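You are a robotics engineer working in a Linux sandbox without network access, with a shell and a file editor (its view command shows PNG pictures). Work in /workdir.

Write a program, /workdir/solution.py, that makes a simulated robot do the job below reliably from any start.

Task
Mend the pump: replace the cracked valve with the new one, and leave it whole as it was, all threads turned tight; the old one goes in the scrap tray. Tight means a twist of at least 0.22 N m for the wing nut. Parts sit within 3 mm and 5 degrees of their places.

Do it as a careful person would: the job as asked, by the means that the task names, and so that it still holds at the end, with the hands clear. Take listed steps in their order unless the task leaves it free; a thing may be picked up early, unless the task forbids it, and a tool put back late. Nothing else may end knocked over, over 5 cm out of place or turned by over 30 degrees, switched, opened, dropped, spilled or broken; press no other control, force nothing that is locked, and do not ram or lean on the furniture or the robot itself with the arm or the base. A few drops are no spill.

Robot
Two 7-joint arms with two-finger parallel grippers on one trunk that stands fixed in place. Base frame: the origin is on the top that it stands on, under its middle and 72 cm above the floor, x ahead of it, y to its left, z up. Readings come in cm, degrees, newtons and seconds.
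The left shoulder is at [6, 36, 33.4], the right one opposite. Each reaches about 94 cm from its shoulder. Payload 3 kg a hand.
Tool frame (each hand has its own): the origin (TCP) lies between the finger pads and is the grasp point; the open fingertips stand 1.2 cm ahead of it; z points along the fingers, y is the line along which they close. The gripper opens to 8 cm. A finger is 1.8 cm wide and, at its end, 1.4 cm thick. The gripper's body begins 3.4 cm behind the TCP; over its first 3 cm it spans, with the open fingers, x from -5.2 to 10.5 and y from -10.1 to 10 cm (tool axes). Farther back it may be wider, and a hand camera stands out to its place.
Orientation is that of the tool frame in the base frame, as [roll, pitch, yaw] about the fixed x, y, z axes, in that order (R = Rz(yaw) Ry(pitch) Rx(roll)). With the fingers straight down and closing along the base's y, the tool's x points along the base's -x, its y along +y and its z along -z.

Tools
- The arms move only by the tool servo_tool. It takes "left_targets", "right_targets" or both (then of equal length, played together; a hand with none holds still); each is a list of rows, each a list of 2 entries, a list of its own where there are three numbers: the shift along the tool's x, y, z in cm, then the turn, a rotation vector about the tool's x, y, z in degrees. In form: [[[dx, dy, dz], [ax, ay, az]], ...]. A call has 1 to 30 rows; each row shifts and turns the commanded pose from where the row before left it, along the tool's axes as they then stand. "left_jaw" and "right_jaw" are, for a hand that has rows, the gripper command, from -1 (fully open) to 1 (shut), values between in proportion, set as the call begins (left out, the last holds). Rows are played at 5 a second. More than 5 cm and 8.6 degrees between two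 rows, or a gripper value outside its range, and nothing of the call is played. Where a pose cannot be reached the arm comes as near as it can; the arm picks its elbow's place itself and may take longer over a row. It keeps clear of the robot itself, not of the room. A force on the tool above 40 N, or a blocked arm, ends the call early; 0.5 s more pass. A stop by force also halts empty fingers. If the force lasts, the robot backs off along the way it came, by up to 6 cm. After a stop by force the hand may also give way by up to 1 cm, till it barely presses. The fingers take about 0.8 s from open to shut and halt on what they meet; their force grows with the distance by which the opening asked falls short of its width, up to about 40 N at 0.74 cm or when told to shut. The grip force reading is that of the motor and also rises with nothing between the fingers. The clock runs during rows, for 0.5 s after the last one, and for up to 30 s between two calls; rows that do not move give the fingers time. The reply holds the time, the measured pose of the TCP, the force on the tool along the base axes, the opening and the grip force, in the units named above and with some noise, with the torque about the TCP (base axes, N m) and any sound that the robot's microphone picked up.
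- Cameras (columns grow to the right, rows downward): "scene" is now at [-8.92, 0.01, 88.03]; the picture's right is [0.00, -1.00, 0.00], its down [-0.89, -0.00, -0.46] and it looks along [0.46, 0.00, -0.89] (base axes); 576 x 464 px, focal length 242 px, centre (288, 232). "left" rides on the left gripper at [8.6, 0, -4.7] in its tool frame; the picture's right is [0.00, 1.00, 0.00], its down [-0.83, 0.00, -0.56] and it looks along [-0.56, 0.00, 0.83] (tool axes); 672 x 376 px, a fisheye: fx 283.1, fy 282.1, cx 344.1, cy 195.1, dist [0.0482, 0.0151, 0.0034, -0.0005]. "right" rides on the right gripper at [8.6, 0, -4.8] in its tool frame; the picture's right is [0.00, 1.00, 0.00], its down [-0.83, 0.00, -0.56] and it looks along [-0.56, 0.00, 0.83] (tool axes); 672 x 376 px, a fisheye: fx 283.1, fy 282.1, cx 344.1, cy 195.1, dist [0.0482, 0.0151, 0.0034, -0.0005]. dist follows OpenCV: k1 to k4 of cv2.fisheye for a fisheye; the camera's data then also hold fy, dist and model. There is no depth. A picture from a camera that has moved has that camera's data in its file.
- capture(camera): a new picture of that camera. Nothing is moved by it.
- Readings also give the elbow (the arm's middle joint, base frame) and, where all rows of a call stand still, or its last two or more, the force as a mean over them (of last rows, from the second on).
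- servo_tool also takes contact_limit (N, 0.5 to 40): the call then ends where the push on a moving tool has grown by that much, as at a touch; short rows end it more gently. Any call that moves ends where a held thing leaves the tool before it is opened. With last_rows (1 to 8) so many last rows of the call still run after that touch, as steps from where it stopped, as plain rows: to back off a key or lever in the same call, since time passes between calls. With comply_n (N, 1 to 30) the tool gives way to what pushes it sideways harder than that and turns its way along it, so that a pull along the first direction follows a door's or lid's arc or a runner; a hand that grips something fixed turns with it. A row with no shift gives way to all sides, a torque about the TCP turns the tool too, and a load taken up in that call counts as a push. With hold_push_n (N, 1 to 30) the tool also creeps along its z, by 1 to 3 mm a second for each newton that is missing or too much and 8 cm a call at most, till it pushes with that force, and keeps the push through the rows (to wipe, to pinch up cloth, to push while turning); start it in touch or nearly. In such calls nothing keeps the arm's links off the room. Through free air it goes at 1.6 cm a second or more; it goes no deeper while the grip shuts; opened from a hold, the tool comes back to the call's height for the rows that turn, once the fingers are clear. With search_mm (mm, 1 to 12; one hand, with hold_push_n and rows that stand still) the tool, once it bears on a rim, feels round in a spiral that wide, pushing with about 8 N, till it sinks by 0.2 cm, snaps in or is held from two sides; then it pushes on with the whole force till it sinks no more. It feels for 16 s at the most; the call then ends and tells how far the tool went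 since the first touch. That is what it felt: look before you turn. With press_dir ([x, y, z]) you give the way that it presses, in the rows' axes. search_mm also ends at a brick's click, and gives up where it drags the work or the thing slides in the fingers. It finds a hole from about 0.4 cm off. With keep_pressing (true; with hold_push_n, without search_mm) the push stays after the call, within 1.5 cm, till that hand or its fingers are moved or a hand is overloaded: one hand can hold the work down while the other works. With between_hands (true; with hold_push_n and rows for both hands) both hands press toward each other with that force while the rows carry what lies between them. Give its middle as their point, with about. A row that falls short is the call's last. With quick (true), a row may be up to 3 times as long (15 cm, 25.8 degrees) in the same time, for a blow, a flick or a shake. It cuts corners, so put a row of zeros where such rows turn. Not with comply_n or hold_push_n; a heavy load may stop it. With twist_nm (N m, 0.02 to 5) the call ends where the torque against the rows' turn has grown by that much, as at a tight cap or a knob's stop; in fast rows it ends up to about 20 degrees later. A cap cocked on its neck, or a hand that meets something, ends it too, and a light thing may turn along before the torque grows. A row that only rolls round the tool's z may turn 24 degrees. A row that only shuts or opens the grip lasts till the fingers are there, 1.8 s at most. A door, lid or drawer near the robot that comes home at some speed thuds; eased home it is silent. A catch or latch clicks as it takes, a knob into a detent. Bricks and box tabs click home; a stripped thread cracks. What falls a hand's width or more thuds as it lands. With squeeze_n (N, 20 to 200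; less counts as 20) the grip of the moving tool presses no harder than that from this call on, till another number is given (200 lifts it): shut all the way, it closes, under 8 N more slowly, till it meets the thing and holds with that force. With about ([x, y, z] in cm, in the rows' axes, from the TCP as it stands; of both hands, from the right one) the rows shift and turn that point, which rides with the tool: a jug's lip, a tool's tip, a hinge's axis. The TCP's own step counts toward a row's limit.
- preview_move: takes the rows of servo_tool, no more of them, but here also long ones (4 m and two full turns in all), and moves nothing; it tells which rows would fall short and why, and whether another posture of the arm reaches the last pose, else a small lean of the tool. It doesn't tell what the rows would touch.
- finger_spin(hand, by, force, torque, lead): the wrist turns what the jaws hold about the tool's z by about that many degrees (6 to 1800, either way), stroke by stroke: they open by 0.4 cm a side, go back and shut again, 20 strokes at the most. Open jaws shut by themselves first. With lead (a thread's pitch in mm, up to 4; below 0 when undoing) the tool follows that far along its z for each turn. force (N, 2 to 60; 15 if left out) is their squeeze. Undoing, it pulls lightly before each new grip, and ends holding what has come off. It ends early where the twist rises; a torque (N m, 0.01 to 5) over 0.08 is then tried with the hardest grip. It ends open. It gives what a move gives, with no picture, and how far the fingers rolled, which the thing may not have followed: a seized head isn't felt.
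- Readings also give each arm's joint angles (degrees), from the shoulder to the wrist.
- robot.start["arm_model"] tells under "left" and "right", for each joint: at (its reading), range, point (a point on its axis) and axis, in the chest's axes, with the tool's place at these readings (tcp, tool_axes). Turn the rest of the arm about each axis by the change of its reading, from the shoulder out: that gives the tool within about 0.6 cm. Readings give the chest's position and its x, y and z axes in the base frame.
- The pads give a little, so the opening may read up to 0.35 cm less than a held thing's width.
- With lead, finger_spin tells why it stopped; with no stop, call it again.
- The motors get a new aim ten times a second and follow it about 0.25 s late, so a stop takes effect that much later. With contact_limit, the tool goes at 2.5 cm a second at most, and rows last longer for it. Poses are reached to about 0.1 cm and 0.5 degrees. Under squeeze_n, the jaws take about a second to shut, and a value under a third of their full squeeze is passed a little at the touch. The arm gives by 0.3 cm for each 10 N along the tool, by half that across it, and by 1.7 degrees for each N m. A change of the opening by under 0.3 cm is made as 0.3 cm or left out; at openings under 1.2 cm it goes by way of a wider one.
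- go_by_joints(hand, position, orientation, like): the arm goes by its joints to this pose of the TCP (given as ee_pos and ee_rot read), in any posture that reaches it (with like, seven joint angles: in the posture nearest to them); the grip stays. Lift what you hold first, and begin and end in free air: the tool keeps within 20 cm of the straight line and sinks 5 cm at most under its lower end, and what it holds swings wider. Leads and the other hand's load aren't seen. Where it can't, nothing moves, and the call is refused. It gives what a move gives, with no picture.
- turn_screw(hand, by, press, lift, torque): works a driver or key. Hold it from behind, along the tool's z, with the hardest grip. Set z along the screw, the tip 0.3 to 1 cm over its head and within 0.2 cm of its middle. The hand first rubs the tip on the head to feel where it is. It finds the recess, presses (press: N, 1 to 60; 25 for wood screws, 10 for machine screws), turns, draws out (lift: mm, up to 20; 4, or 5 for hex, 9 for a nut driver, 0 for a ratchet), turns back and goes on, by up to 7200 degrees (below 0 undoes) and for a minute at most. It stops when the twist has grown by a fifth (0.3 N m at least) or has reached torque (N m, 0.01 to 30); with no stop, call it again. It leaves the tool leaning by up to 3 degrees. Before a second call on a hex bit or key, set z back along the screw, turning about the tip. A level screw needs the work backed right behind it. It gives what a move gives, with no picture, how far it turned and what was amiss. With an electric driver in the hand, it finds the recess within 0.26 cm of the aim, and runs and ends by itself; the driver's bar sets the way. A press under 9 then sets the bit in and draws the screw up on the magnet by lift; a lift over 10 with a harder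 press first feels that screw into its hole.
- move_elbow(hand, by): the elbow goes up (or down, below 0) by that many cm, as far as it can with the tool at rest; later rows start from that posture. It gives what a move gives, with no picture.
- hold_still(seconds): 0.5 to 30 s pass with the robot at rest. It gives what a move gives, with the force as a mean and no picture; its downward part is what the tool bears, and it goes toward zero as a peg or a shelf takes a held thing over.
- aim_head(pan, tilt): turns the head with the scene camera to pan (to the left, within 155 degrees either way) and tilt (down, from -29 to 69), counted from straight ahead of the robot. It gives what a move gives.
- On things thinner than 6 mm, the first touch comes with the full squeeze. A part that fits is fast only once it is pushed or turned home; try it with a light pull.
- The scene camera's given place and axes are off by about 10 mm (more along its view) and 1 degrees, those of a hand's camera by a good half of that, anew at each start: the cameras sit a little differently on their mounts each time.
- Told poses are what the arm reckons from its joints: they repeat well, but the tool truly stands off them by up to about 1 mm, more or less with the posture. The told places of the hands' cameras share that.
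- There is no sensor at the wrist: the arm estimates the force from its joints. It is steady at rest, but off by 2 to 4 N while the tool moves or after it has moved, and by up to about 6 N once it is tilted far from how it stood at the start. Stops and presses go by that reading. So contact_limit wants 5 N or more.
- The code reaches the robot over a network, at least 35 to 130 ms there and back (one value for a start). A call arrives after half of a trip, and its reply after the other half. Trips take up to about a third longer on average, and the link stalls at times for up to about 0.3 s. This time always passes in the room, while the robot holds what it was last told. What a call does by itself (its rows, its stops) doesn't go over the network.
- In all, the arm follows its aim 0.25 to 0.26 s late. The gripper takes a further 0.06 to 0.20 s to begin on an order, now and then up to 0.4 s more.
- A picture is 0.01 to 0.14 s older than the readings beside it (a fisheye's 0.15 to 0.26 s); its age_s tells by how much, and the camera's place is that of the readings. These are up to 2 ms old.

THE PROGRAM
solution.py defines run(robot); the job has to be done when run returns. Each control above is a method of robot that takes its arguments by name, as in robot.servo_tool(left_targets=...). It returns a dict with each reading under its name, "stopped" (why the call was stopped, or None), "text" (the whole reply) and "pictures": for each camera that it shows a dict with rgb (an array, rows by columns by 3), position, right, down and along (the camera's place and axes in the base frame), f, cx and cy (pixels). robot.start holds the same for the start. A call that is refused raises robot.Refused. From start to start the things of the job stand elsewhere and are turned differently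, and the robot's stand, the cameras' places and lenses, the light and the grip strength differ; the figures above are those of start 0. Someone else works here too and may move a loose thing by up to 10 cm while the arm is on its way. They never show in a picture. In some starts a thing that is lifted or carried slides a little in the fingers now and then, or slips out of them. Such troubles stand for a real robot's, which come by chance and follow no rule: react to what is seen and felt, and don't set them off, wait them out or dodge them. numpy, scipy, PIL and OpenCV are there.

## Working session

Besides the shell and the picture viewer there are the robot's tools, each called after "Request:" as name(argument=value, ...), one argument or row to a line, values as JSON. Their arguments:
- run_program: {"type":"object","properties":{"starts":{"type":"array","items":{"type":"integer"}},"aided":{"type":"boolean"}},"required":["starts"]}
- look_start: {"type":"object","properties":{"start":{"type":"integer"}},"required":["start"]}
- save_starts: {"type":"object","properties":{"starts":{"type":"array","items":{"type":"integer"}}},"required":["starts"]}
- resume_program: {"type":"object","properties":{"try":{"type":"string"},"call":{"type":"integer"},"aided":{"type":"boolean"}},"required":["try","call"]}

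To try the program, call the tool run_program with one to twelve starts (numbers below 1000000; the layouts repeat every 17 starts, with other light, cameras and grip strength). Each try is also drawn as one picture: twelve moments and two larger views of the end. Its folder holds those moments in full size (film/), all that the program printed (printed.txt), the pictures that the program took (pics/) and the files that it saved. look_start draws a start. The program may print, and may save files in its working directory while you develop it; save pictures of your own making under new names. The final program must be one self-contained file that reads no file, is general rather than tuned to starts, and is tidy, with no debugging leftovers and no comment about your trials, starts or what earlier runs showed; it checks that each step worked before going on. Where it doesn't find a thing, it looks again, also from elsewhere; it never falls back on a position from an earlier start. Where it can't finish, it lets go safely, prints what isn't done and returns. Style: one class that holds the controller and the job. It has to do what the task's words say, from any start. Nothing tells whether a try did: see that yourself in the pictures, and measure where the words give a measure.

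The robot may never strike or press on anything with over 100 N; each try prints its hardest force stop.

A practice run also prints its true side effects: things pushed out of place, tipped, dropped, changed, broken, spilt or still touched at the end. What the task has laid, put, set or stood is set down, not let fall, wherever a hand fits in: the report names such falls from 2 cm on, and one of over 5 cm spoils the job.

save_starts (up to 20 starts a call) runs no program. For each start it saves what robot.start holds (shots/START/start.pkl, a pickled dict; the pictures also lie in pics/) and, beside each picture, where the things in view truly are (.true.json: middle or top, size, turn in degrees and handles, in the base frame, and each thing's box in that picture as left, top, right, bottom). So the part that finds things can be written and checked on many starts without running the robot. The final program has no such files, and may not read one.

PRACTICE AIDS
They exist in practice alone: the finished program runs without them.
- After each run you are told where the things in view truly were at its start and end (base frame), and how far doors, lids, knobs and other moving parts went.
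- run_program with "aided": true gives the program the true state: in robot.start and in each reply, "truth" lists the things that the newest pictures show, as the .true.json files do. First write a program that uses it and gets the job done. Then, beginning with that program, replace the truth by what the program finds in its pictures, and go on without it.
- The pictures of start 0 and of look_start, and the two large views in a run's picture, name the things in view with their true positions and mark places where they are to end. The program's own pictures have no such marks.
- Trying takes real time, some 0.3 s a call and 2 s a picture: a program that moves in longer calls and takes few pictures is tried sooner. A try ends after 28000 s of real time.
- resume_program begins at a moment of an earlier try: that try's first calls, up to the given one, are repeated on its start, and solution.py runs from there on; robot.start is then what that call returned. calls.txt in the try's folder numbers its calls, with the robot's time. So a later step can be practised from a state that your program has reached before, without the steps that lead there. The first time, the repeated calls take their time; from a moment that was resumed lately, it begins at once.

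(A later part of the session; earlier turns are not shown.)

```bash
cd /workdir; wc -l src/*.py; cat src/d_job.py
```

```text
  167 src/a_shapes.py
  223 src/b_vision.py
  160 src/c_arm.py
 1061 src/d_job.py
  100 src/z_dev.py
 1711 total

# -------------------------------------------------------------------------------------------- job

# seat: its pose in the pump; entry, clear: how far above that it first touches, and is free to travel;
# height, yaws, pitches: where and how the hand takes it; opening, width: of the jaws before and on it;
# aside: where the arm would like to put it meanwhile
Part = namedtuple('Part', 'seat entry clear height yaws pitches opening width aside')
VALVE = Part(pose(z=5.0), 0.85, 17.0, 2.35, range(0, 360, 6), (0,), 3.8, 2.5, (28, -5))
NUT = Part(None, 0.75, 4.0, 1.5, (0, 180, 15, 165, 195, 345), (0, -10, -20), 3.2, 1.6, (34, 2))
PARTS = {
    'plunger': Part(pose(z=9.9), 10.0, 12.5, 14.9, (0, 180), (0, -12, 12), 4.5, 1.75, (42, -30)),
    'near nut': NUT._replace(seat=pose(-ROD_X, 0, 19.62)),
    'far nut': NUT._replace(seat=pose(ROD_X, 0, 19.62)),
    'barrel': Part(pose(z=5.4), 2.35, 17.0, 12.9, (42, 138, 222, 318), (0,), 8.0, 6.1, (41, -9)),
    'old valve': VALVE,
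    'new valve': VALVE,
}
# rests: the tilts, and the spins about its own axis, with which a fallen part can lie;
# waists: up to each tilt, the points at which it can be taken in a makeshift grip; opening: of the jaws over the table
Loose = namedtuple('Loose', 'rests waists opening')
COLLAR, SPOUT, FOOT = (0, 0, 12.9), (0, 5.3, 12.2), (0, 0, 1.2)  # of the barrel
LID = (0, 0, 9.95)  # of the plunger; it is taken by its faces
LOOSE = {
    'plunger': Loose([(85, spin) for spin in (0, 30, -30, 60, -60)],
                     {15: [], 180: [(0, 0, 12.2), LID, (0, 0, 7.8), (0, 0, 3.5)]}, 3.6),
    'nut': Loose([(90, 0), (90, 14), (90, -14), (114, 0), (180, 0)],
                 {15: [(0, 0, 1.1)], 150: [(0, 0, 1.7)], 180: [(0, 0, 0.8)]}, 5.5),
    'barrel': Loose([(70, 129), (70, -129), (87, 15), (87, -15), (87, 0), (180, 0)],
                    {15: [], 78: [COLLAR, (0, 0, 3.5)], 150: [SPOUT, (0, 0, 3.5)], 180: [FOOT]}, 8.0),
    'valve': Loose([(131, 0), (180, 0)], {15: [], 180: [(0, 0, 0.2)]}, 7.0),
}
LEANS = (-25, -15, 0, 15, 30, 45, 55, 65)  # of the hand in a makeshift grip
NUTS = ('near nut', 'far nut')
BIG = ('plunger', 'barrel', 'board', 'foot', 'leaflet')
MODELS.update({name: MODELS['nut'] for name in NUTS})
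YOKE_TOP, NUT_TURNS = 18.9, 6.03
WING_PLAY = 24  # how far the pads slide round a nut's hub before they meet its wings
FLOORS = {'board': ((9.46, 5.46), 1.74), 'tray': ((5.6, 4.6), 0.4)}  # half sizes and heights
# how far a fit may shift and turn a thing from where it is expected
ON_TABLE, LYING = (1, 1, 0.01, 0.1, 0.1, 5), (1, 1, 0.1, 4, 4, 5)
IN_SEAT, IN_HAND = (0.1, 0.1, 0.05, 0.3, 0.3, 3), (0.02, 0.05, 0.2, 1.5, 1.5, 2)
MOUNT_PLAY = (0.06, 0.06, 0.06, 0.1, 0.1, 0.1)  # how far the hand's camera may be off once it is calibrated
LEAST_SCORE, LEAST_SHARE, LEAST_ROOM = 0.2, 0.45, -0.3
# the areas of the table that are searched one by one: their middles and their half size
AREAS = {'part': (list(product((11.5, 44.5), (-31, -2, 27))), (16.5, 15, 0)),
         'tray': ([(28, 0)], (33, 40, 0)), 'leaflet': ([(28, 25)], (33, 45, 0))}
FEET = ((6, -36), (-2, -36), (6, 36), (-2, 36))
TRIES = 5


def kind(name):
    return name.split()[-1]


@lru_cache
def grips_for(name, pitches=None, rolls=(0,)):
    """The poses of the tool in a part's frame from which it can be taken, and what each one's lean costs."""
    part = PARTS[name]
    ways = [(yaw, pitch, roll) for pitch in pitches or part.pitches for roll in rolls for yaw in part.yaws]
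    return [hand_at((0, 0, part.height), *way) for way in ways], [0.06 * np.hypot(*way[1:]) for way in ways]


def tipping(place, hand):
    """The hand's poses as it tips the fallen barrel over its rim: from its head onto its back, or from its back onto
    its foot; and the barrel's pose after that. The hand turns along only till the dead point is passed; then the
    barrel swings between the pads."""
    if tilt_of(place) > 150:
        axis, rim, turn, dead = -place[:3, 0], apply(place, (0, -3.08, 14.5)), 92, 30
    else:
        axis, rim, turn, dead = unit(np.cross(place[:3, 2], (0, 0, 1))), apply(place, (0, 0, 0.15)) * (1, 1, 0), 87, 62
    arm = hand[:3, 3] - rim
    return [nudged(hand, np.r_[apply(pose(0, 0, 0, *angle * axis), arm) - arm, min(angle, dead) * axis])
            for angle in np.linspace(0, turn, 13)[1:]], pose(*rim, *turn * axis) @ pose(*-rim) @ place


class PumpMender:
    """Moves the robot, keeps track of where things are, and does the job step by step."""

    def __init__(self, robot):
        self.robot = robot
        self.state = dict(robot.start)
        self.hand, self.other_hand = 'right', 'left'
        self.limits = np.array(robot.start['arm_model']['right']['range'])
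        self.mounts = {'scene': np.eye(4), 'right': np.eye(4)}  # how each camera sits off its told place
        self.table_tints = {}
        self.skins = {name: np.concatenate([skin(part.corners, 0.7) for part in model])
                      for name, model in MODELS.items()}
        self.skins['tray'] = self.skins['tray'][(np.abs(self.skins['tray'][:, :2]) > (5.5, 4.5)).any(1)]
        self.places = {}  # the pose of each thing that is known to rest somewhere
        self.released = {}  # where each part left the fingers, till it has been seen again
        self.parked = []  # which part was put aside where; a new place is preferred the next time
        self.upset = set()  # the parts that may have fallen over
        self.slipped = set()  # the parts that fell and have not been taken again
        self.fitted = ['board', 'foot', 'old valve', 'barrel', *NUTS, 'plunger']
        self.seat_grips = {'nut': grips_for('far nut')[0][:2]}  # the grips with which parts go into the pump
        self.held = None
        self.grip = None  # the tool's pose in the frame of what it holds
        self.held_width = 0.0
        self.bare = None  # spots on the table with nothing near them
        self.wall = np.inf  # how far ahead the table ends
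        self.trail = [self.tool]  # the way by which the hand came

    # ------------------------------------------------------------------------------------- moving

    @property
    def tool(self):
        frame = pose(*self.state[f'{self.hand}_ee_pos'])
        frame[:3, :3] = Rotation.from_euler('xyz', self.state[f'{self.hand}_ee_rot'], degrees=True).as_matrix()
        return sided(self.hand, frame)

    @property
    def joints(self):
        return np.array(self.state[f'{self.hand}_joint angles'], float)

    @property
    def other_joints(self):
        return np.array(self.state[f'{self.other_hand}_joint angles'], float)

    @property
    def width(self):
        return self.state[f'{self.hand}_grip_width']

    def call(self, control, **arguments):
        """Uses one of the robot's controls; gives the reason if it was stopped, and notices a lost load."""
        reply = getattr(self.robot, control)(**arguments)
        self.state.update(reply)
        stopped = reply.get('stopped')
        if self.held and (self.width < self.held_width / 2 or 'left the tool' in str(stopped)):
            self.upset.add(self.held)
            self.slipped.add(self.held)
            raise RuntimeError(f'the {self.release()} slipped out of the fingers')
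        return stopped

    def release(self):
        """Notes that the held part is no longer held; gives its name."""
        name, self.held = self.held, None
        self.released[name] = self.tool @ inv(self.grip)
        return name

    def rows(self, poses):
        return [twist(sided(self.hand, inv(before) @ after)).reshape(2, 3).tolist()
                for before, after in zip([self.tool, *poses], poses)]

    def play(self, poses, opening=None, **options):
        """Takes the tool through the poses, and the jaws to an opening; gives the reason if it was stopped."""
        rows, stopped = self.rows(poses), None
        if opening is not None:
            options[f'{self.hand}_jaw'] = 1 - min(opening, 8.0) / 4
        while rows and not stopped:
            stopped = self.call('servo_tool', **{f'{self.hand}_targets': rows[:30]}, **options)
            rows = rows[30:]
        return stopped

    def move(self, target, step=4.0, **options):
        """A straight move that has to arrive."""
        self.travel(straight(self.tool, target, step), **options)

    def travel(self, poses, **options):
        stopped = self.play(poses, **options)
        distance, angle = apart(self.tool, poses[-1])
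        if stopped or distance > 1.0 or angle > 4.0:
            raise RuntimeError(f'the hand did not get where it should ({stopped or "out of reach"})')

    def settle(self, target, within=0.15):
        """Comes to a pose in free air, till the fingertips or the foot of their load are so near their place."""
        foot = inv(self.grip) if self.held else np.eye(4)
        for _ in range(8):
            miss = (self.tool @ foot - target @ foot)[:3, 3]
            if np.linalg.norm(miss * (1, 1, 0.3)) < within and apart(self.tool, target)[1] < 4 * within + 0.4:
                return
            self.move(target, 2.0)

    def rise(self, height):
        self.move(up(self.tool, height), 2.0)

    def set_jaws(self, opening):
        if abs(opening - self.width) > 0.2:
            self.play([self.tool], opening)

    def go_by_joints(self, hand, frame, joints):
        frame = sided(hand, frame)
        angles = Rotation.from_matrix(frame[:3, :3]).as_euler('xyz', degrees=True)
        if self.call('go_by_joints', hand=hand, position=frame[:3, 3].tolist(), orientation=angles.tolist(),
                     like=[float(angle) for angle in joints]):
            raise RuntimeError(f'the {hand} arm was stopped')

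    def raise_elbow(self):
        """Brings the elbow back over the line from shoulder to wrist, bit by bit, with the tool at rest."""
        tool = self.tool[None]
        goal = follow(np.array([rough_posture(self.tool)]), tool, self.limits, 25)[0][0]
        goal[6] = self.joints[6] + wrap(goal[6] - self.joints[6])
        for steps_left in range(round(np.abs(goal - self.joints).max() / 15), 0, -1):
            joints, there = follow(self.joints[None] + (goal - self.joints) / steps_left, tool, self.limits, 8)
            if not there[0] or self.room(joints, self.width, ())[0] < 0.5:
                return
            with suppress(self.robot.Refused):
                self.go_by_joints(self.hand, tool[0], joints[0])

    def park_other_arm(self):
        """Draws the idle arm in and raises it; the left one, which is near the pump, turns its slim side to that."""
        turn = -bearing(self.seat('far nut')[:3, 3] - LEFT_SHOULDER) - 10 if self.other_hand == 'left' else 0
        for joints in ((0, -50, 0, 140, 0, 90, 0), (turn, -35, 0, 55, 0, 60, 0)):
            self.go_by_joints(self.other_hand, link_frames(joints)[8], joints)

    def change_hands(self):
        """Draws the working arm aside and lets the other one take over. The left arm is the mirror image of
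        the right one, so while it works, all poses are kept mirrored."""
        if self.tool[2, 3] < 70:
            spots = [[hand_at((36, -26, z), yaw)] for z in (42, 48) for yaw in range(0, 360, 45)]
            self.reach(spots, [0] * len(spots), self.width)
        self.hand, self.other_hand = self.other_hand, self.hand
        for poses in (self.places, self.released):
            poses.update({name: sided('left', frame) @ pose(rz=180) for name, frame in poses.items()})
        self.bare = self.bare * (1, -1, 1)
        self.trail = [self.tool]
        self.park_other_arm()

    # ----------------------------------------------------------------------------------- planning

    def surface(self, without=()):
        return cKDTree(np.concatenate([apply(frame, self.skins[name]) for name, frame in self.places.items()
                                       if name not in without] + [np.full((1, 3), 1e3)]))

    def room(self, joints, opening, touching):
        """The room that each posture has to spare; an elbow that swings far out counts as a lack of it.
        The fingers and their load may touch the things so named; a load that is named counts as set down."""
        def to_points(tree, centres, radii):
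            return (tree.query(centres, distance_upper_bound=11)[0] - radii).min(-1)

        def to_balls(mine, centres, radii):
            own = balls[:, mine]
            squares = ((own ** 2).sum(-1)[..., None] + (centres ** 2).sum(-1)[..., None, :]
                       - 2 * own @ np.swapaxes(centres, -1, -2))
            return (np.sqrt(squares.clip(0)) - BALL_RADIUS[mine, None] - radii).min((1, 2))

        frames = link_frames(joints)
        balls = ball_centres(frames)
        outer, inner = BALL_LINK >= 3, BALL_LINK <= 2
        tips = np.array([(0, side * (opening / 2 + y), z) for side in (-1, 1) for y, z in ((0.7, 0.3), (1.3, -1.7))])
        laden = self.held and self.held not in touching
        load = apply(frames[:, 8], apply(inv(self.grip), self.skins[self.held][::12]) if laden else tips)
        other = ball_centres(MIRROR @ link_frames(self.other_joints))
        return np.min([to_points(self.surface(), balls[:, outer], BALL_RADIUS[outer] + 0.4),
                       to_points(self.surface(touching), apply(frames[:, 8], tips), 1.1),
                       to_points(self.surface(touching), load, 0.8),
                       to_points(MAST_SURFACE, load, 0.8),
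                       load[..., 2].min(1) + (4 if 'table' in touching else -1),
                       to_points(MAST_SURFACE, balls[:, outer], BALL_RADIUS[outer] - 0.3),
                       (balls[:, outer, 2] - BALL_RADIUS[outer]).min(1),
                       self.wall - np.c_[balls[..., 0] + BALL_RADIUS, load[..., 0]].max(1),
                       (75 - np.abs(joints[:, 2])) / 10,
                       to_balls(outer, other, BALL_RADIUS + 1.8),
                       to_balls(BALL_LINK >= 5, balls[:, inner], BALL_RADIUS[inner] + 1.8)], 0).clip(max=4)

    def rehearse(self, joints, routes, opening, touching=(), first_rounds=4):
        """The room at each pose of each route, from these postures on; below 0 where it is out of reach."""
        postures, reached = [], []
        for index in range(max(map(len, routes))):
            targets = np.array([route[min(index, len(route) - 1)] for route in routes])
            joints, there = follow(joints, targets, self.limits, 4 if index else first_rounds)
            postures.append(joints)
            reached.append(there)
        postures, reached = np.stack(postures, 1), np.stack(reached, 1)
        rooms = np.full(reached.shape, -9.0)
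        whole = np.flatnonzero(reached.all(1))
        for some in np.array_split(whole, whole.size * reached.shape[1] // 400 + 1) if whole.size else ():
            rooms[some] = self.room(postures[some].reshape(-1, 7), opening, touching).reshape(len(some), -1)
        return rooms

    def in_reach(self, poses):
< truncated lines 277-779 >
...def put_aside(self):
        """Stands the held part on the table; chooses the place anew if the part swings in the fingers on the way."""
        for _ in range(3):
            grip, (targets, costs) = self.grip, self.spare_places()
            target = targets[self.reach(self.routes_down(targets, 4.0), costs, self.width, ['table'])]
            if self.hand == 'right' and (self.held != 'barrel' or tilt_of(target) < 60):
                self.sight_load(self.look())
            if close(grip, self.grip, 2.0, 10):
                break
        self.parked.append((self.held, target))
        self.set_down(target)

    def scrap(self):
        """Lays the held valve in the tray, leaning the hand where the arm is cramped."""
        ways = list(product(((0, 0), (2, 1), (2, -1), (-2, 1), (-2, -1)), range(0, 360, 10),
                            (0, 15, 30, 38, 45, 50, -15, -30)))
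        costs = [0.06 * abs(pitch) + 0.2 * np.hypot(*spot) for spot, _, pitch in ways]
        for _ in range(TRIES):
            tray = self.places['tray']
            targets = [self.resting(self.held, hand_at((0, 0, 0), yaw, pitch) @ inv(self.grip),
                                    apply(tray, (*spot, FLOORS['tray'][1]))) for spot, yaw, pitch in ways]
            index = self.reach(self.routes_down(targets, 8.0), costs, self.width + 1.3, ['table'])
            self.find('tray', tray)
            if level_gap(tray, self.places['tray']) < 1.5 and close(self.tool, targets[index] @ self.grip, 9, 5):
                self.sight_load(self.look())
                self.set_down(pose(*(self.places['tray'] - tray)[:3, 3] / 2) @ targets[index])
                return
        raise RuntimeError('the tray is never where it was seen')

    def pull_out(self, name):
        """Takes a part by its grip and draws it straight up out of the pump."""
        part = PARTS[name]
        grips, costs = grips_for(name)
        routes = [descent(self.places[name] @ grip, part.clear) for grip in grips]
        index = self.reach(routes, costs, part.opening, self.fitted)
        roomy = (self.rooms_along(routes, part.opening, self.fitted) > 0.6) & np.equal(costs, 0)
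        self.seat_grips.setdefault(kind(name), [grips[index], *compress(grips, roomy)])
        if name in NUTS:
            self.check_nut(name)
        else:
            self.sight_pump(self.look())
        self.hold(name, self.take(name, self.places[name] @ grips[index]))
        self.fitted.remove(name)
        free, top = up(self.tool, part.entry + 0.3), up(self.tool, part.clear)
        if self.play(straight(self.tool, free, 0.4), contact_limit=15 if name in NUTS else 25):
            self.let_go(4.0)
        else:
            self.move(top, 2.0)

    def insert(self):
        """Puts the held part into the pump; with a grip that does not allow that, puts it aside to take it anew."""
        name, part = self.held, PARTS[self.held]
        ways = list(product(range(0, 360, 5), (72, 48))) if name in NUTS else [(0, 0)]
        seats = [self.seat(name) @ pose(rz=yaw) for yaw, _ in ways]
        routes = [descent(seat @ self.grip, part.clear) + stroke(seat, self.grip, turn, 24)[1:]
                  for seat, (_, turn) in zip(seats, ways)]
        costs = [0.003 * abs(wrap(heading(route[0]) - heading(self.tool))) - 0.1 * turn
                 for route, (_, turn) in zip(routes, ways)]
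        proper = (name not in self.upset and abs(self.held_width - part.width) < 0.5 and tilt_of(self.grip) > 163
                  and any(close(self.grip, grip, 1.0, 17) for grip in grips_for(name)[0]))
        index = self.approach(routes, costs, part.opening, self.fitted) if proper else None
        if index is None or not self.lower(seats[index]):
            self.put_aside()

    def lower(self, seat):
        """Lowers the held part, by sight and by touch, into the seat that it is over; says whether it went in."""
        part, in_pump = PARTS[self.held], inv(self.places['foot']) @ seat

        def goal(height=0.0):
            return up(self.places['foot'] @ in_pump @ self.grip, height)

        def height_left():
            view = self.look()
            self.sight_load(view)
            self.sight_pump(view)
            return self.tool[2, 3] - goal()[2, 3]

        legs = [(part.entry + 0.5, -0.1, 0.25)] if part.entry < 5 else [(part.entry + 0.5, 1.0, 0.5), (0.5, -0.1, 0.25)]
        self.settle(goal(height_left()))
        for _ in range(3):
            self.move(goal(part.entry + 1.0), 2.0)
            for top, bottom, step in legs:
                height_left()
                self.settle(goal(top), 0.05)
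                if self.play(straight(self.tool, goal(bottom), step), contact_limit=7):
                    break
            if self.tool[2, 3] - goal()[2, 3] > 0.25:
                self.play([self.tool], hold_push_n=8, search_mm=3, press_dir=(-self.tool[2, :3]).tolist())
            if height_left() < 0.3:
                self.let_go(part.clear)
                return True
            self.rise(goal(part.entry + 1.0)[2, 3] - self.tool[2, 3])
        self.move(goal(part.clear), 2.0)
        return False

    # --------------------------------------------------------------------------------------- nuts

    def check_nut(self, name):
        """Measures a nut from where the hand is; gives its pose."""
        if not self.sight_seat(name, self.look()):
            raise RuntimeError(f'cannot see the {name}')
        return self.places[name]

    def dip(self, name):
        """Lowers the shut fingertips between a nut's wings. Gives the hand's pose that would put them on its axis,
        and the point of their orbit at which they are."""
        axis = pose(*self.seat(name)[:2, 3], 21.0)
        ways = list(product(range(0, 360, 5), (0, -10, -20)))
        leans = [np.radians(pitch) for _, pitch in ways]
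        hands = [hand_at((0, 0, 0), bearing(self.places['foot'][:3, 0]) + yaw, pitch)
                 @ pose(z=(0.7 + 0.9 * np.sin(lean)) / np.cos(lean) - 1.2) for (yaw, pitch), lean in zip(ways, leans)]
        routes = [[up(axis @ hand, 4), *orbit(axis @ hand, np.arange(0.125, 1, 0.25))] for hand in hands]
        costs = [0.08 * abs(pitch) + (wrap(yaw, 90) / 20) ** 2 + 0.002 * abs(wrap(heading(hand) - heading(self.tool)))
                 for (yaw, pitch), hand in zip(ways, hands)]
        hand = hands[self.reach(routes, costs, NUT.opening, self.fitted)]
        nut = self.check_nut(name)
        hand = pose(*nut[:2, 3], 21.0) @ hand
        start = wrap(bearing(nut[:3, 0]) + 90 - heading(hand), 180) / 360
        spot = orbit(hand, [start])[0]
        self.set_jaws(0)
        self.settle(up(spot, self.tool[2, 3] - spot[2, 3]))
        self.move(spot, 1.0, contact_limit=10)
        return hand, start

    def crank(self, hand, start, end, rows_per_turn, **options):
        """Takes the fingertips round the hub, so that they push a wing ahead of them. After a stop they ease off
        and push again; says whether the nut resisted, which it does if it stops them twice in the same place."""
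        stuck = np.inf
        for _ in range(4 * TRIES):
            span = np.clip(end - start, -0.8, 0.8)
            turns = start + np.linspace(0, span, int(abs(span) * rows_per_turn) + 2)
            poses, start = orbit(hand, turns), turns[-1]
            if self.play(poses[1:], **options):
                at = turns[np.argmin([level_gap(self.tool, spot) for spot in poses])]
                if abs(at - stuck) < 0.12:
                    return True
                stuck, start = at, at - 0.08 * np.sign(span)
                self.play(orbit(hand, [start]))
            elif abs(end - start) < 0.01:
                break
        return False

    def leave_nut(self, name):
        """Eases off the nut, rises and looks at it; gives its height."""
        push = np.array(self.state['right_contact_force']) * (1, 1, 0)
        self.play([pose(*0.03 * push) @ self.tool] + straight(self.tool, up(self.tool, 4.0), 2.0))
        self.set_jaws(NUT.opening)
        return self.check_nut(name)[2, 3]

    def unscrew(self, name):
        """Turns a nut off its thread, and leaves its wings in line with the hand."""
        hand, start = self.dip(name)
        end = round(start + NUT_TURNS + 1.1) - 0.12
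        if not self.crank(hand, start, start + 0.35, 40):
            self.crank(hand, start + 0.35, end, 15)
        if self.leave_nut(name) < YOKE_TOP + 0.35:
            raise RuntimeError(f'the {name} does not come loose')

    def run_down(self, name, turns, force=10):
        """Turns a nut on by so many turns, or till it resists with that force; says whether it did resist."""
        hand, start = self.dip(name)
        resisted = self.crank(hand, start, start - turns - 0.15, 20 if force < 20 else 60, contact_limit=force)
        if self.leave_nut(name) > YOKE_TOP + 0.35:
            raise RuntimeError(f'the {name} is not down on the yoke')
        return resisted

    def wring(self, name, turn, torque):
        """Turns the gripped nut on by that much at most, and lets go; says whether it resisted with this torque."""
        for _ in range(turn // 6):
            stopped = self.play([nudged(self.tool, np.array([0, 0, 0, 0, 0, -6]))] * 3)
            tight = self.state['right_ft_torque'][2] > torque
            if tight or stopped:
                break
        self.set_jaws(NUT.opening)
        self.rise(4.0)
        return self.check_nut(name)[2, 3] < YOKE_TOP + 0.35 and tight

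    def tighten(self, name, torque):
        """Grips a nut by its hub and turns it on, stroke by stroke, till it resists with this torque.
        Where the hand has no room for a stroke that moves it, the fingertips push the wing instead."""
        ways = [(yaw, pitch, turn, turn - wrap(yaw, 180))
                for yaw, pitch, turn in product((0, 180, -20, 160), (0, -10), (96, 72, 48, 24))]
        ways = [way for way in ways if way[3] > WING_PLAY]
        grips = [hand_at((0, 0, NUT.height), yaw, pitch) for yaw, pitch, *_ in ways]
        costs = [0.05 * abs(pitch) - 0.04 * past + 0.05 * (past - turn) for _, pitch, turn, past in ways]
        for _ in range(TRIES):
            nut = self.places[name]
            routes = [[up(nut @ grip, 4), *stroke(nut, grip, way[2], 24)] for grip, way in zip(grips, ways)]
            index = self.approach(routes, costs, NUT.opening, self.fitted)
            if index is not None and close(self.check_nut(name), nut, 1.0, 8):
                self.take(name, self.places[name] @ grips[index])
                if self.wring(name, ways[index][2], torque):
                    return
            if close(self.places[name], nut, 1.0, 8) and self.run_down(name, 1.1, force=28):
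                return
        raise RuntimeError(f'the {name} does not get tight')

    # -------------------------------------------------------------------------------------- steps

    def stands_aside(self, name):
        return name not in self.upset | self.slipped and level_gap(self.places[name], self.places['foot']) > 18

    def lies_in_tray(self, name):
        middle = apply(inv(self.places['tray']) @ self.places[name], self.skins[name].mean(0))
        return name not in self.slipped and (np.abs(middle[:2]) < (4.2, 3.2)).all()

    def sits_in_pump(self, name):
        return name in self.fitted and (name in NUTS or close(self.places[name], self.seat(name), 0.4, 4))

    def bring(self, name, arrived, deliver):
        """Fetches a part, from the pump or from the table, and delivers it, till it is seen to have arrived."""
        for _ in range(TRIES):
            if self.held and (self.held != name or self.hand == 'left'):
                self.put_aside()
            if self.hand == 'left':
                self.change_hands()
            for part in list(self.released):
                self.trace(part)
            if name in self.places and arrived(name):
                return
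            if name in self.fitted:
                if name in NUTS and name not in self.slipped:
                    self.unscrew(name)
                self.pull_out(name)
            elif not self.held:
                self.pick(name)
            if self.held == name and self.hand == 'right':
                deliver()
        raise RuntimeError(f'the {name} does not stay where it is put')

    def steps(self):
        def take_out(name):
            return f'take out the {name}', partial(self.bring, name, self.stands_aside, self.put_aside)

        def put_in(name):
            return f'put in the {name}', partial(self.bring, name, self.sits_in_pump, self.insert)

        def tighten(name, torque):
            return f'tighten the {name}', partial(self.tighten, name, torque)

        return [('find the things', self.survey),
                take_out('plunger'), take_out('near nut'), take_out('far nut'), take_out('barrel'),
                ('scrap the old valve', partial(self.bring, 'old valve', self.lies_in_tray, self.scrap)),
                put_in('new valve'), put_in('barrel'),
                put_in('far nut'), ('run the far nut down', partial(self.run_down, 'far nut', NUT_TURNS)),
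                put_in('near nut'), ('run the near nut down', partial(self.run_down, 'near nut', NUT_TURNS + 2)),
                tighten('near nut', 0.4), tighten('far nut', 0.55), tighten('near nut', 0.55),
                put_in('plunger'), ('clear the hand', partial(self.rise, 8.0))]

    def back_off(self):
        """After a trouble: opens fingers that carry nothing, and goes back up to where the hand came from."""
        if not self.held and self.width > 0.5 and self.state[f'{self.hand}_finger_force'] > 10:
            self.set_jaws(self.width + 1.5)
        self.play(straight(self.tool, up(self.tool, max(self.trail[-1][2, 3] - self.tool[2, 3], 0)), 2.0))
        self.raise_elbow()

    def attempt(self, what, step):
        """Tries a step several times; says whether it worked."""
        for again in range(3 * TRIES):
            try:
                if again:
                    self.back_off()
                step()
                return True
            except (RuntimeError, self.robot.Refused) as trouble:
                print(f'Trying to {what}: {trouble}')
        return False

    def give_up(self):
        """Sets down what the hand holds, in a free place or else right here, and draws the hand away."""
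        self.back_off()
        if self.held:
            with suppress(RuntimeError, self.robot.Refused):
                self.put_aside()
        if self.held:
            self.play(straight(self.tool, up(self.tool, 1 - self.tool[2, 3]), 1.0), contact_limit=10)
            self.let_go(8.0)

    def run(self):
        steps = self.steps()
        while steps and self.attempt(*steps[0]):
            steps.pop(0)
        if steps:
            self.attempt('let go', self.give_up)
        print('Not done: ' + ', '.join(what for what, _ in steps) if steps else 'The pump is mended.')


def run(robot):
    PumpMender(robot).run()
```

```bash
cd /workdir; sed -n 275,530p src/d_job.py
```

```text
    def way_to(self, target, room_there):
        """The roomiest short way to a pose, a low one with a load, or None; it may be as narrow as its ends are.
        If there is none from here, the hand first goes part of the way back by which it came."""
        least = min(0.1, room_there, self.room(self.joints[None], self.width, ())[0]) - 0.1
        back = straight(self.tool, self.trail[-1]) + self.trail[:len(self.trail) // 3:-1]
        for lead in ([self.tool], back):
            turn = wrap(heading(target) - heading(lead[-1]))
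            ends = lead[-1][2, 3], target[2, 3]
            shapes = [*product((min(ends), *np.arange(max(ends), 52, 7)), (0, 10, 20)),
                      *product((min(ends),), (0, 10), (8, 14, 20) if self.held else ())]
            ways = [lead + swing_over(lead[-1], target, turn, *shape)
                    for turn in (turn, turn - np.copysign(360, turn)) if abs(turn) < 330 for shape in shapes]
            rooms = self.rehearse(np.tile(self.joints, (len(ways), 1)), ways, self.width)
            costs = [((4 - room[:len(way)]) ** 2).sum() + len(way) + 4 * bool(self.held) * np.mean(way, 0)[2, 3]
                     for room, way in zip(rooms, ways)]
            for index in [index for index in np.argsort(costs) if rooms[index].min() >= least][:4]:
                if self.in_reach(ways[index]):
                    return ways[index]
        return None

    def rooms_along(self, routes, opening, touching):
        """The least room along each route, for an arm that begins it with the elbow up."""
        joints = np.array([rough_posture(route[0]) for route in routes])
        return self.rehearse(joints, routes, opening, touching, 25).min(1)

    def approach(self, routes, costs, opening, touching=()):
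        """Takes the hand to the first pose of the best route that is clear all along; gives its index, or None."""
        def room_from_here(route):
            return self.rehearse(self.joints[None], [route], opening, touching).min()

        rooms, starts = self.rooms_along(routes, opening, touching), np.array([route[0] for route in routes])
        costs = np.add(costs, list(map(wrist_strain, starts))) - rooms.clip(max=2.5) - 30 * rooms.clip(max=0.3)
        costs[rooms < LEAST_ROOM] = np.inf
        for _ in range(min(14, np.isfinite(costs).sum())):
            index = np.argmin(costs)
            costs += np.linalg.norm((starts - starts[index])[:, :3, 3], axis=1) < 10  # next, rather try elsewhere
            costs[index] = np.inf
            way = self.way_to(starts[index], rooms[index])
            if not way:
                continue
            self.trail = [self.tool]
            self.travel(way, opening=None if self.held else opening)
            self.trail = way
            if abs(self.joints[2]) > 25 or room_from_here(routes[index]) < min(rooms[index], 1.2) - 0.2:
                self.raise_elbow()
            if room_from_here(routes[index]) >= LEAST_ROOM and self.in_reach(routes[index]):
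                return index
        return None

    def reach(self, routes, costs, opening, touching=()):
        """Like approach, where the job cannot go on otherwise."""
        index = self.approach(routes, costs, opening, touching)
        if index is None:
            raise RuntimeError('the arm has no clear way there')
        return index

    # ------------------------------------------------------------------------------------- seeing

    def look(self, camera='right'):
        """A new picture, with what of the robot may be in it."""
        if camera == 'right':
            self.call('hold_still', seconds=0.5)
        self.call('capture', camera=camera)
        lens = self.state['pictures'][camera]
        told = pose(*lens['position'])
        told[:3, :3] = Rotation.from_matrix(np.transpose([lens['right'], lens['down'], lens['along']])).as_matrix()
        last = 5 if camera == 'right' else 8
        robot = [*MAST, *(apply(self.tool @ pose(rz=side) @ pose(y=self.width / 2), part.corners)
                          for side in (0, 180) for part in MODELS['finger'])]
        for frames in (link_frames(self.joints), MIRROR @ link_frames(self.other_joints)):
            robot += [centre + radius * BALL_CORNERS
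                      for centre, radius, link in zip(ball_centres(frames), BALL_RADIUS, BALL_LINK) if 0 < link <= last]
        image = cv2.GaussianBlur(lens['rgb'].astype(np.float32), (0, 0), 0.6)
        view = self.screened(View(lens, told @ self.mounts[camera], image, None, robot, None))
        if camera not in self.table_tints:
            cells, seen = in_sight(view, lattice((20, 28, 0), 1) + (22, -10, 0))
            self.table_tints[camera] = np.median(tints(image[cells][seen]), 0)
        return view._replace(colours=colour_chances(image, self.table_tints[camera], 25 if camera == 'right' else 7))

    def screened(self, view, without=(), before=None):
        """The view with the robot and the known things marked as hiding what is behind them:
        all but those named, and only what is nearer than the pose before, if that is given."""
        things = dict(self.places, **({self.held: self.tool @ inv(self.grip)} if self.held else {}))
        clouds = view.robot + [apply(frame, part.corners) for name, frame in things.items() if name not in without
                               for part in MODELS[name]]
        eye = view.camera[:3, 3]
        limit = np.inf if before is None else np.linalg.norm(before[:3, 3] - eye)
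        near = [cloud for cloud in clouds if np.linalg.norm(cloud.mean(0) - eye) < limit]
        return view._replace(hidden=shadow_mask(view.lens, view.camera, near))

    def pump_model(self):
        return [part for name in self.fitted if name in BIG
                for part in placed(MODELS[name], PARTS[name].seat if name in PARTS else np.eye(4))]

    def seat(self, name):
        return self.places['foot'] @ PARTS[name].seat

    def place_pump(self, frame):
        """Notes where the pump is, and with it the parts that are in it."""
        change = frame @ inv(self.places['foot']) if 'foot' in self.places else None
        for name in self.fitted:
            seat = PARTS[name].seat if name in PARTS else np.eye(4)
            self.places[name] = frame @ seat if change is None else change @ self.places[name]

    def sight_pump(self, view):
        """Corrects the pump's place for the posture that the arm has now."""
        foot = self.places['foot']
        frame, _, share = fit(self.pump_model(), foot, [self.screened(view, self.fitted, foot)],
                              (0.05, 0.05, 0.001, 0.01, 0.01, 0.1), reaches=(4, 3, 2, 2))
        if share > LEAST_SHARE:
            self.place_pump(frame)

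    def sight_load(self, view):
        """Checks how the held part sits in the fingers: it may have slid down, and a big one may have swung too."""
        view = self.screened(view, [self.held, *self.places], self.tool @ inv(self.grip))
        view = view._replace(camera=inv(self.tool) @ view.camera)
        model = placed(MODELS[self.held], inv(self.grip))
        guesses = [pose(*-slide * self.tool[2, :3]) for slide in (0, 0.25, 0.5, 0.75, 1.0)]
        if self.held in BIG:
            swung = [slid @ pose(ry=swing, rz=turn)
                     for slid, swing, turn in product(guesses[::2], range(-35, 36, 7), (0, -8, 8))]
            guesses.append(locate(model, swung, (0, 0, 0), 0.2, [(0, 7, 0), (0, 0, 8)], view, IN_HAND, 4).frame)
        shares = [fit(model, guess, [view], IN_HAND, MOUNT_PLAY)[2] for guess in guesses]
        best = np.argmax(shares) if max(shares) > max(shares[0] + 0.1, 0.4 if self.held == 'barrel' else 0.6) else 0
        self.grip = self.grip @ inv(fit(model, guesses[best], [view], IN_HAND)[0])

    def sight_seat(self, name, view):
        """Looks whether a part is on its seat in the pump, and notes its pose if so."""
        self.sight_pump(view)
        seat = self.seat(name)
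        view = self.screened(view, [name, *self.fitted], seat)
        heights, yaws, turn = (0,), (0,), 0 if kind(name) == 'valve' else 3
        if name in NUTS:
            known = bearing((inv(seat) @ self.places.get(name, seat))[:3, 0])
            heights, yaws, turn = (0, YOKE_TOP - seat[2, 3]), known + np.arange(-90, 90, 10), 10
        found = max((locate(MODELS[name], [up(seat, height) @ pose(rz=yaw) for yaw in yaws], (0.15, 0.15, 0), 0.15,
                            [(0, 0, turn)], view, IN_SEAT) for height in heights), key=merit)
        if found.score < LEAST_SCORE or found.share < LEAST_SHARE:
            return False
        frame = found.frame @ pose(rz=flap_turn(view, found.frame) if name == 'new valve' else 0)
        if name in NUTS:  # its rod leaves it little play
            frame[:2, 3] = frame[:2, 3].clip(seat[:2, 3] - 0.1, seat[:2, 3] + 0.1)
        self.places[name] = frame
        return True

    def resting(self, name, turn, spot):
        """The pose of a thing that is turned so, with its middle over a spot and its lowest point on it."""
        points = apply(turn, self.skins[name])
        return pose(*np.subtract(spot, (*points.mean(0)[:2], points[:, 2].min()))) @ turn

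    def floor(self, point):
        """The height of what is under a point: the pump's board, the tray's floor or the table."""
        under = [height for name, (size, height) in FLOORS.items()
                 if name in self.places and (np.abs(apply(inv(self.places[name]), point)[:2]) < size).all()]
        return max(under, default=0.0)

    def seek(self, name, view, spot, spans):
        """The best fit of a thing that rests near a spot in any way that it can; its frame is at its middle."""
        middle = pose(*self.skins[name].mean(0))
        yaws = {'barrel': range(0, 360, 12), 'leaflet': range(30, 151, 8)}.get(name, range(0, 180, 12))
        rests = [[pose(rz=yaw) for yaw in ((0,) if kind(name) == 'valve' else yaws)]]
        rests += [[pose(rz=yaw) @ pose(rx=tilt) @ pose(rz=spin) for yaw in range(0, 360, 15)]
                  for tilt, spin in (LOOSE[kind(name)].rests if name in self.upset else ())]
        model, step = placed(MODELS[name], inv(middle)), {'leaflet': 1.5, 'nut': 0.3}.get(kind(name), 0.5)
        return max((locate(model, [self.resting(name, turn, spot) @ middle for turn in turns], spans, step,
                           [(0, 0, 12)], view, LYING if name in self.upset else ON_TABLE, 6 if turns is rests[0] else 3)
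                    for turns in rests), key=merit)

    def sight(self, name, view, last=None, span=0.0):
        """Looks for a thing on the table, anywhere or within a span of its last pose, and notes its pose if found."""
        middle = self.skins[name].mean(0)
        spots, spans = ([apply(last, middle)], (span, span, 0)) if span else AREAS.get(name, AREAS['part'])
        level = self.floor(spots[0]) if span and name in PARTS else 0.0
        view = self.screened(view, [name, *(FLOORS if name in self.upset else ['tray'])],
                             last if 0 < span < 5 else None)
        found = max((self.seek(name, view, (*spot[:2], level), spans) for spot in spots), key=merit)
        ray = view.camera[:3, 3] - found.frame[:3, 3]
        for height in [height for _, height in FLOORS.values()] + [0.0] if name in PARTS else ():
            spot = found.frame[:3, 3] + ray * (height - level) / ray[2]
            if self.floor(spot) == height:
                found = found if height == level else self.seek(name, view, (*spot[:2], height), (1, 1, 0))
                level = height
                break
        frame = found.frame @ pose(*-middle)
        around = apply(frame, self.skins[name])
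        around = around[around[:, 2] < around[:, 2].min() + 0.3] * (1, 1, 0)
        cells, seen = in_sight(view, around + 3 * unit(around - found.frame[:3, 3] * (1, 1, 0)))
        on_table = span or level or name in BIG or (view.colours['table'][cells][seen] > 0.5).sum() > 0.4 * seen.sum()
        at_feet = min(np.linalg.norm(frame[:2, 3] - foot) for foot in FEET) < 9
        least_score, least_share = (0.38, 0.6) if name == 'tray' and not span else (LEAST_SCORE, LEAST_SHARE)
        if name in self.upset:
            unmoved = span and level_gap(frame, last) < 1.5 and frame[:3, 2] @ last[:3, 2] > 0.98
            least_score, least_share = (0.15, LEAST_SHARE) if unmoved else (0.25, 0.65)
        if at_feet or not on_table or found.score < least_score or found.share < least_share:
            return False
        if tilt_of(frame) < 15:
            self.upset.discard(name)
            frame = pose(*frame[:2, 3], level, rz=bearing(frame[:3, 0]))
            if name == 'new valve':
                frame = frame @ pose(rz=flap_turn(view, frame))
            elif span and name != 'barrel':
                turn = bearing(last[:3, 0]) - bearing(frame[:3, 0])
                frame = frame @ pose(rz=turn if name == 'old valve' else 180 * round(turn / 180))
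        self.places[name] = frame
        return True

    def outlooks(self, name, last):
        """Views of the table: from the hand round a pose, if one is given, and then from farther off.
        The head's camera helps, except with a fallen part, for which it is too coarse."""
        near = [] if last is None else [(*last[:2, 3], 22, heading(self.tool) + turn) for turn in (0, 120, -120)]
        wide = [(22, -13, 32, 170), (24, 9, 32, 120), (38, -12, 32, 0), (29, -33, 32, 260), (37, 16, 32, 50)]
        if last is None:
            yield self.look('scene')
        for x, y, z, yaw in near + wide:
            spots = [[hand_at((x, y, z + higher), yaw + turn) @ pose(x=8)]
                     for higher, turn in product((0, 6, 12), (0, -25, 25))]
            if self.approach(spots, 0.5 * np.arange(9), self.width) is not None:
                yield self.look()
                if name not in self.upset:
                    yield self.look('scene')

    def find(self, name, last=None):
        """Looks for a thing from here if it was here last, and then all over the table."""
        if last is not None:
            view, has_fallen = self.look(), name in self.upset and name in self.released
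            if not has_fallen and self.sight(name, view, last, 2):
                return
            self.upset.update({name} & set(PARTS))
            if self.sight(name, view, last, 13):
                return
        if not any(self.sight(name, view) for view in self.outlooks(name, last)):
            raise RuntimeError(f'cannot find the {name}')

    def trace(self, name):
        """Finds a part that has left the fingers: in its seat if it was over that, else on the table."""
        last, seat = self.released[name], self.seat(name)
        if level_gap(last, seat) < 2.5:
            for _ in range(3):
                if level_gap(self.tool, seat) < 3 and self.sight_seat(name, self.look()):
                    self.fitted.append(name)
                    self.upset.discard(name)
                    break
                turns = np.arange(0, 360, 20)
                self.reach([[hand_at(seat[:3, 3] + (0, 0, PARTS[name].height + 4), heading(self.tool) + turn)]
                            for turn in turns], 0.05 * np.abs(np.abs(wrap(turns)) - 50), PARTS[name].opening)
            else:
                self.upset.add(name)
        if name not in self.fitted:
            self.find(name, last)
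        del self.released[name]

    # ---------------------------------------------------------------------------------- surveying

    def find_pump(self):
        """Finds the pump roughly with the head's camera; gives that view."""
        for aim in (None, (0, 65), (30, 60), (-30, 60)):
```

```bash
cd /workdir; sed -n 530,782p src/d_job.py
```

```text
        for aim in (None, (0, 65), (30, 60), (-30, 60)):
            if aim:
                self.call('aim_head', pan=aim[0], tilt=aim[1])
            view = self.look('scene')
            view = view._replace(hidden=shadow_mask(view.lens, view.camera, view.robot[len(MAST):]))
            frame, score, _ = locate(self.pump_model(), [pose(20, 0, rz=yaw) for yaw in range(0, 360, 10)],
                                     (26, 36, 0), 1.0, [(0, 0, 10)], view, ON_TABLE)
            if score > 0.3:
                self.place_pump(frame)
                return view
        raise RuntimeError('cannot find the pump')

    def calibrate(self):
        """Looks at the pump from several sides, and so learns its exact place and how the hand's camera sits."""
        model, views, sights = self.pump_model(), [], []
        for yaw in (70, 160, 115, 90, 180):
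            above = self.places['foot'][:3, 3]
            self.reach([[hand_at(above + (0, 0, 34), yaw + turn) @ pose(x=back)]
                        for back in (4, 8, 12) for turn in (0, -15, 15)], 0.5 * np.arange(9), 8.0)
            view = self.screened(self.look(), self.fitted, self.places['foot'])
            guesses = [self.places['foot'] @ pose(rz=turn) for turn in (-8, -4, 0, 4, 8)]
            frame, score, share = locate(model, guesses, (6, 6, 2.4), 0.6, [(0, 0, 4)], view, (1, 1, 1, 1, 1, 2))
            if score > 0.3 and share > 0.6:
                views.append(view)
                sights.append(frame)
                self.place_pump(pose(*frame[:2, 3], rz=bearing(frame[:3, 0])))
            if len(views) == 3:
                break
        else:
            raise RuntimeError('cannot see the pump well enough')

        def misfit(guess):
            corners, pump, mount = block((-6, 6), (-3, 3), (2, 20)), pose(*guess[:2], rz=guess[2]), pose(*guess[3:])
            seen = np.array([view.camera @ mount @ inv(view.camera) @ frame for view, frame in zip(views, sights)])
            return np.r_[guess[3:], 6 * (apply(seen, corners) - apply(pump, corners)).ravel()]

        best = least_squares(misfit, np.r_[twist(self.places['foot'])[[0, 1, 5]], np.zeros(6)], loss='soft_l1').x
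        views = [view._replace(camera=view.camera @ pose(*best[3:])) for view in views]
        frame, change, share = fit(model, pose(*best[:2], rz=best[2]), views, (1, 1, 0.001, 0.01, 0.01, 2), (0.5,) * 6)
        if share < 0.6:
            raise RuntimeError('the views of the pump do not agree')
        self.mounts['right'] = self.mounts['right'] @ pose(*best[3:]) @ pose(*change)
        self.place_pump(frame)

    def find_table(self, view):
        """Notes where the table is bare, and where it ends at the wall."""
        spots = lattice((40, 40, 0), 1) + (50, -15, 0)
        cells, seen = in_sight(self.screened(view), spots)
        top = seen & (cv2.blur(view.colours['table'], (5, 5))[cells] > 0.2)
        self.bare = spots[cKDTree(spots[~top]).query(spots)[0] > 6]
        if not len(self.bare):
            raise RuntimeError('cannot see a free place on the table')
        self.wall = np.median([self.bare[self.bare[:, 1] == y, 0].max() for y in set(self.bare[:, 1])]) + 4.5

    def survey(self):
        view = self.find_pump()
        self.find_table(view)
        rough = self.places['foot']
        self.park_other_arm()
        self.calibrate()
        exact = self.places['foot']
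        seen, true = (unit(apply(inv(view.camera) @ frame, (0, 0, 12))) for frame in (rough, exact))
        turn = pose(0, 0, 0, *np.degrees(np.cross(seen, true)))
        self.mounts['scene'] = self.mounts['scene'] @ turn
        view = view._replace(camera=view.camera @ turn)
        for name in ('leaflet', 'new valve', 'tray'):
            if not self.sight(name, view):
                self.find(name)
        self.find_table(view)

    # ----------------------------------------------------------------------------------- handling

    def stances(self, name, grip):
        """The poses in which a part in this grip can be left at the origin, the most upright first. Where the hand
        cannot lean far enough, a big part is laid down, and a small one let go at a tilt, to tip onto its foot.
        Held by its spout, the barrel cannot be stood up, as it would swing."""
        if name in BIG:
            upright = [(0, 0)] if np.hypot(*grip[:2, 3]) < 3 else []
            turns = (pose(rx=tilt) @ pose(rz=spin) for tilt, spin in upright + LOOSE[name].rests)
        else:
            axis = unit(np.cross(grip[:3, 2], (0, 0, -1)))
            turns = (pose(0, 0, 0, *angle * axis) for angle in range(0, 181, 5))
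        for turn in turns:
            stance = self.resting(name, turn, (0, 0, 0))
            lift = max(0.4 - body_height(stance @ grip), -tips_height(stance @ grip), 0)
            if lift < 1.2 and tilt_of(stance @ grip) > 100:
                yield up(stance, lift)

    def holds(self, name, place, margin=1.2):
        """The routes by which the hand can take a part that rests like this, and their costs. A lying part is best
        taken from the side of its top, so that it can then be stood up. The barrel is too heavy for that in most
        grips: its routes go on to tip it, if it lands with this margin, or else it is carried as it lies."""
        routes, costs, tilt, others = [], [], tilt_of(place), self.surface([name])
        if tilt < 15:
            wanted = self.seat_grips.get(kind(name), [])
            grips, leans = grips_for(name, (0, -20, 20, -30, 30, 40, 50), (0,) if name in NUTS else (0, -10, 10))
            routes = [run_in(place @ grip) for grip in wanted + grips]
            costs = [0] * len(wanted) + [7 + lean for lean in leans]
        waists = next(points for limit, points in LOOSE[kind(name)].waists.items() if tilt <= limit)
        turns = (0, 180) if name in BIG and tilt < 165 else range(0, 360, 15)
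        for waist, turn, pitch in product(waists, turns, LEANS + (-8, 8) * (name == 'plunger')):
            across, short = (90, 2.0) if waist == LID else (0, 0.4)
            hand = hand_at(apply(place, waist), bearing(place[:3, 2]) + turn + across, pitch) @ pose(z=-short)
            hand = up(hand, max(self.floor(hand[:3, 3]) - tips_height(hand), 0))
            grip = inv(place) @ hand
            if waist == SPOUT or waist == FOOT and abs(grip[0, 1]) > 0.98:
                arc, end = tipping(place, hand)
                if others.query(apply(end, self.skins[name]))[0].min() >= margin:
                    routes.append(run_in(hand) + arc)
                    costs.append(0.05 * (360 - tilt_of(hand) - tilt_of(arc[-1])))
            if name != 'barrel' or waist in (COLLAR, SPOUT) or abs(pitch) <= 15:
                stance = next(self.stances(name, grip), place)
                routes.append(run_in(hand))
                costs.append(12 + 0.3 * tilt_of(stance) + 10 * abs(grip[2, 1]) + 0.03 * abs(pitch))
        return routes, costs

    def take(self, name, goal, back=(0, 0, 1)):
        """Comes to a part from above or from that side, shuts the fingers on it and makes sure that they hold it."""
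        back, opening = np.array(back), self.width
        start = pose(*back * (back @ (self.tool - goal)[:3, 3])) @ goal
        self.settle(start)
        self.move(pose(*back * 3) @ goal, 2.0)
        stopped = self.play(straight(self.tool, goal, 1.0), contact_limit=12)
        if close(self.tool, goal, 0.4 if stopped else 1.0, 4):
            self.play([self.tool], opening=0)
            if abs(self.width - PARTS[name].width) < 0.5 or name not in self.fitted and self.width > 0.2:
                return inv(self.places[name]) @ self.tool @ pose(y=(inv(self.tool) @ goal)[1, 3])
        self.set_jaws(opening)
        self.move(start, 2.0)
        self.upset.update({name} - set(self.fitted))
        raise RuntimeError(f'the fingers missed the {name}')

    def hold(self, name, grip):
        self.held, self.grip, self.held_width = name, grip, self.width
        self.slipped.discard(name)
        del self.places[name]

    def let_go(self, way):
        """Opens the fingers and draws the hand back."""
        self.release()
        self.set_jaws(self.width + 1.8)
        self.move(self.tool @ pose(z=-way), 2.0)

    def tip(self, poses):
        """Tips the held barrel, and lets go. Where that stands it up, the hand bears down on it from a
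        third of the way on, so that its rim does not slide."""
        rising = poses[-1][2, 3] > self.tool[2, 3] + 1
        poses = [part for ends in zip([self.tool, *poses], poses) for part in straight(*ends, 0.7, 4)]
        plain = len(poses) // 3 if rising else len(poses)
        if not self.play(poses[:plain]):
            self.play(poses[plain:], hold_push_n=6, press_dir=(-self.tool[2, :3]).tolist())
        self.let_go(6.0)

    def pick(self, name):
        """Takes a part off the table, wherever it is by now. If the right hand has no way to it even after a second
        look, it takes a tall part that stands in the way instead, or else leaves the part to the left hand."""
        stuck = 0
        for _ in range(TRIES):
            if stuck == 2:
                is_low = name not in BIG or name in self.upset
                for other in sorted({'barrel', 'plunger'} - {name, *self.fitted, *self.upset}):
                    if is_low and level_gap(self.places[other], self.places[name]) < 17:
                        return self.pick(other)
                self.change_hands()
            routes, costs = self.holds(name, self.places[name])
            index = self.approach(routes, costs, LOOSE[kind(name)].opening, [name, 'table'])
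            if self.hand == 'right':
                self.find(name, self.places[name])
            elif index is None:
                break
            if index is None:
                stuck += 1
                continue
            near = [route for route, cost in zip(*self.holds(name, self.places[name]))
                    if abs(cost - costs[index]) < 2 and close(route[0], self.tool, 1.0, 10)]
            if near:
                _, _, goal, *onward = min(near, key=lambda route: apart(route[0], self.tool)[1])
                self.hold(name, self.take(name, goal, -goal[:3, 2]))
                if onward:
                    self.tip(onward)
                else:
                    self.rise(3.0)
                return
        raise RuntimeError(f'the hand cannot get at the {name}')

    def set_down(self, target):
        """Lowers the held part onto a pose that it is over, till it touches."""
        if tilt_of(target) > 5:
            self.upset.add(self.held)
        goal = target @ self.grip
        if not self.play(straight(self.tool, up(goal, 1.0), 1.0), contact_limit=15):
            self.play(straight(self.tool, up(goal, -0.05), 0.25), contact_limit=6)
        if not close(self.tool, goal, 3.0, 10):
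            raise RuntimeError(f'something is in the way of the {self.held}')
        self.let_go(6.0)

    def routes_down(self, targets, height):
        """For each pose of the held part, the hand's way down to it and back out."""
        return [descent(target @ self.grip, height) + [target @ self.grip @ pose(z=-6)] for target in targets]

    def spare_spots(self, upright):
        """Some spots on bare table for the held part, and their costs: it should be away from the rest."""
        name, spots = self.held, self.bare
        costs = 0.1 * np.linalg.norm(spots[:, :2] - PARTS[name].aside, axis=1)
        costs += 2 * ((31 if name in BIG else 36) - np.linalg.norm(spots - SHOULDER, axis=1)).clip(0)
        costs += 2 * (spots[:, 0] + 13.5 - self.wall).clip(0)
        for other, place in self.places.items():
            wanted = 8 if other in NUTS and upright else 14
            wanted = 21 if name == 'plunger' or other in BIG and kind(name) != 'valve' else wanted
            costs += (wanted - np.linalg.norm(spots[:, :2] - place[:2, 3], axis=1)).clip(0)
        for other, place in self.parked:
            costs += 2 * (other == name) * (np.linalg.norm(spots[:, :2] - place[:2, 3], axis=1) < 6)
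        best = np.argsort(costs)[np.arange(0, min(len(costs), 500) ** 0.5, 1.25).astype(int) ** 2]
        return spots[best], costs[best]

    def spare_places(self):
        """Poses for the held part on bare table, and their costs: it should be easy to take, or to tip, from there."""
        name, opening = self.held, LOOSE[kind(self.held)].opening
        stances = list(islice(self.stances(name, self.grip), 5 if tilt_of(self.grip) < 165 else 1))
        spots, costs = self.spare_spots(tilt_of(stances[0]) < 60)
        targets, totals, others = [], [], self.surface()
        for stance in stances:
            again = [run_in(self.seat_grips[kind(name)][0])]
            if tilt_of(stance) > 60:
                routes, prices = self.holds(name, stance, margin=0)
                again = [routes[index] for index in np.argsort(prices)[:4]
                         if name == 'plunger' or len(routes[index]) > 3]
            for yaw in range(0, 360, 20):
                places = np.array([pose(*spot, rz=yaw) for spot in spots])
                swing = abs(wrap(heading(places[0] @ stance @ self.grip) - heading(self.tool)))
                if again:
                    rooms = [self.rooms_along([place @ route for place in places], opening, [name, 'table'])
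                             for route in again]
                    trouble = 5 * (1.5 - np.max(rooms, 0)).clip(0, 3) + wrist_strain(places[0] @ again[0][0])
                    if tilt_of(stance) > 60:
                        landings = (places @ np.mean(again[0], 0))[:, :3, 3] * (1, 1, 0)
                        trouble += 4 * (9 - others.query(landings)[0]).clip(0)
                else:  # a leaning hand reaches best from the side, and it did not as the part lay
                    trouble = 8 * abs((places[0] @ stance)[:3, 2] @ unit(spots[0] - SHOULDER)) + 6 * (swing < 40)
                targets += list(places @ stance)
                totals += list(costs + 0.3 * tilt_of(stance) + trouble + 0.005 * swing)
        return targets, totals

    def put_aside(self):
        """Stands the held part on the table; chooses the place anew if the part swings in the fingers on the way."""
        for _ in range(3):
            grip, (targets, costs) = self.grip, self.spare_places()
            target = targets[self.reach(self.routes_down(targets, 4.0), costs, self.width, ['table'])]
            if self.hand == 'right' and (self.held != 'barrel' or tilt_of(target) < 60):
                self.sight_load(self.look())
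            if close(grip, self.grip, 2.0, 10):
                break
        self.parked.append((self.held, target))
```

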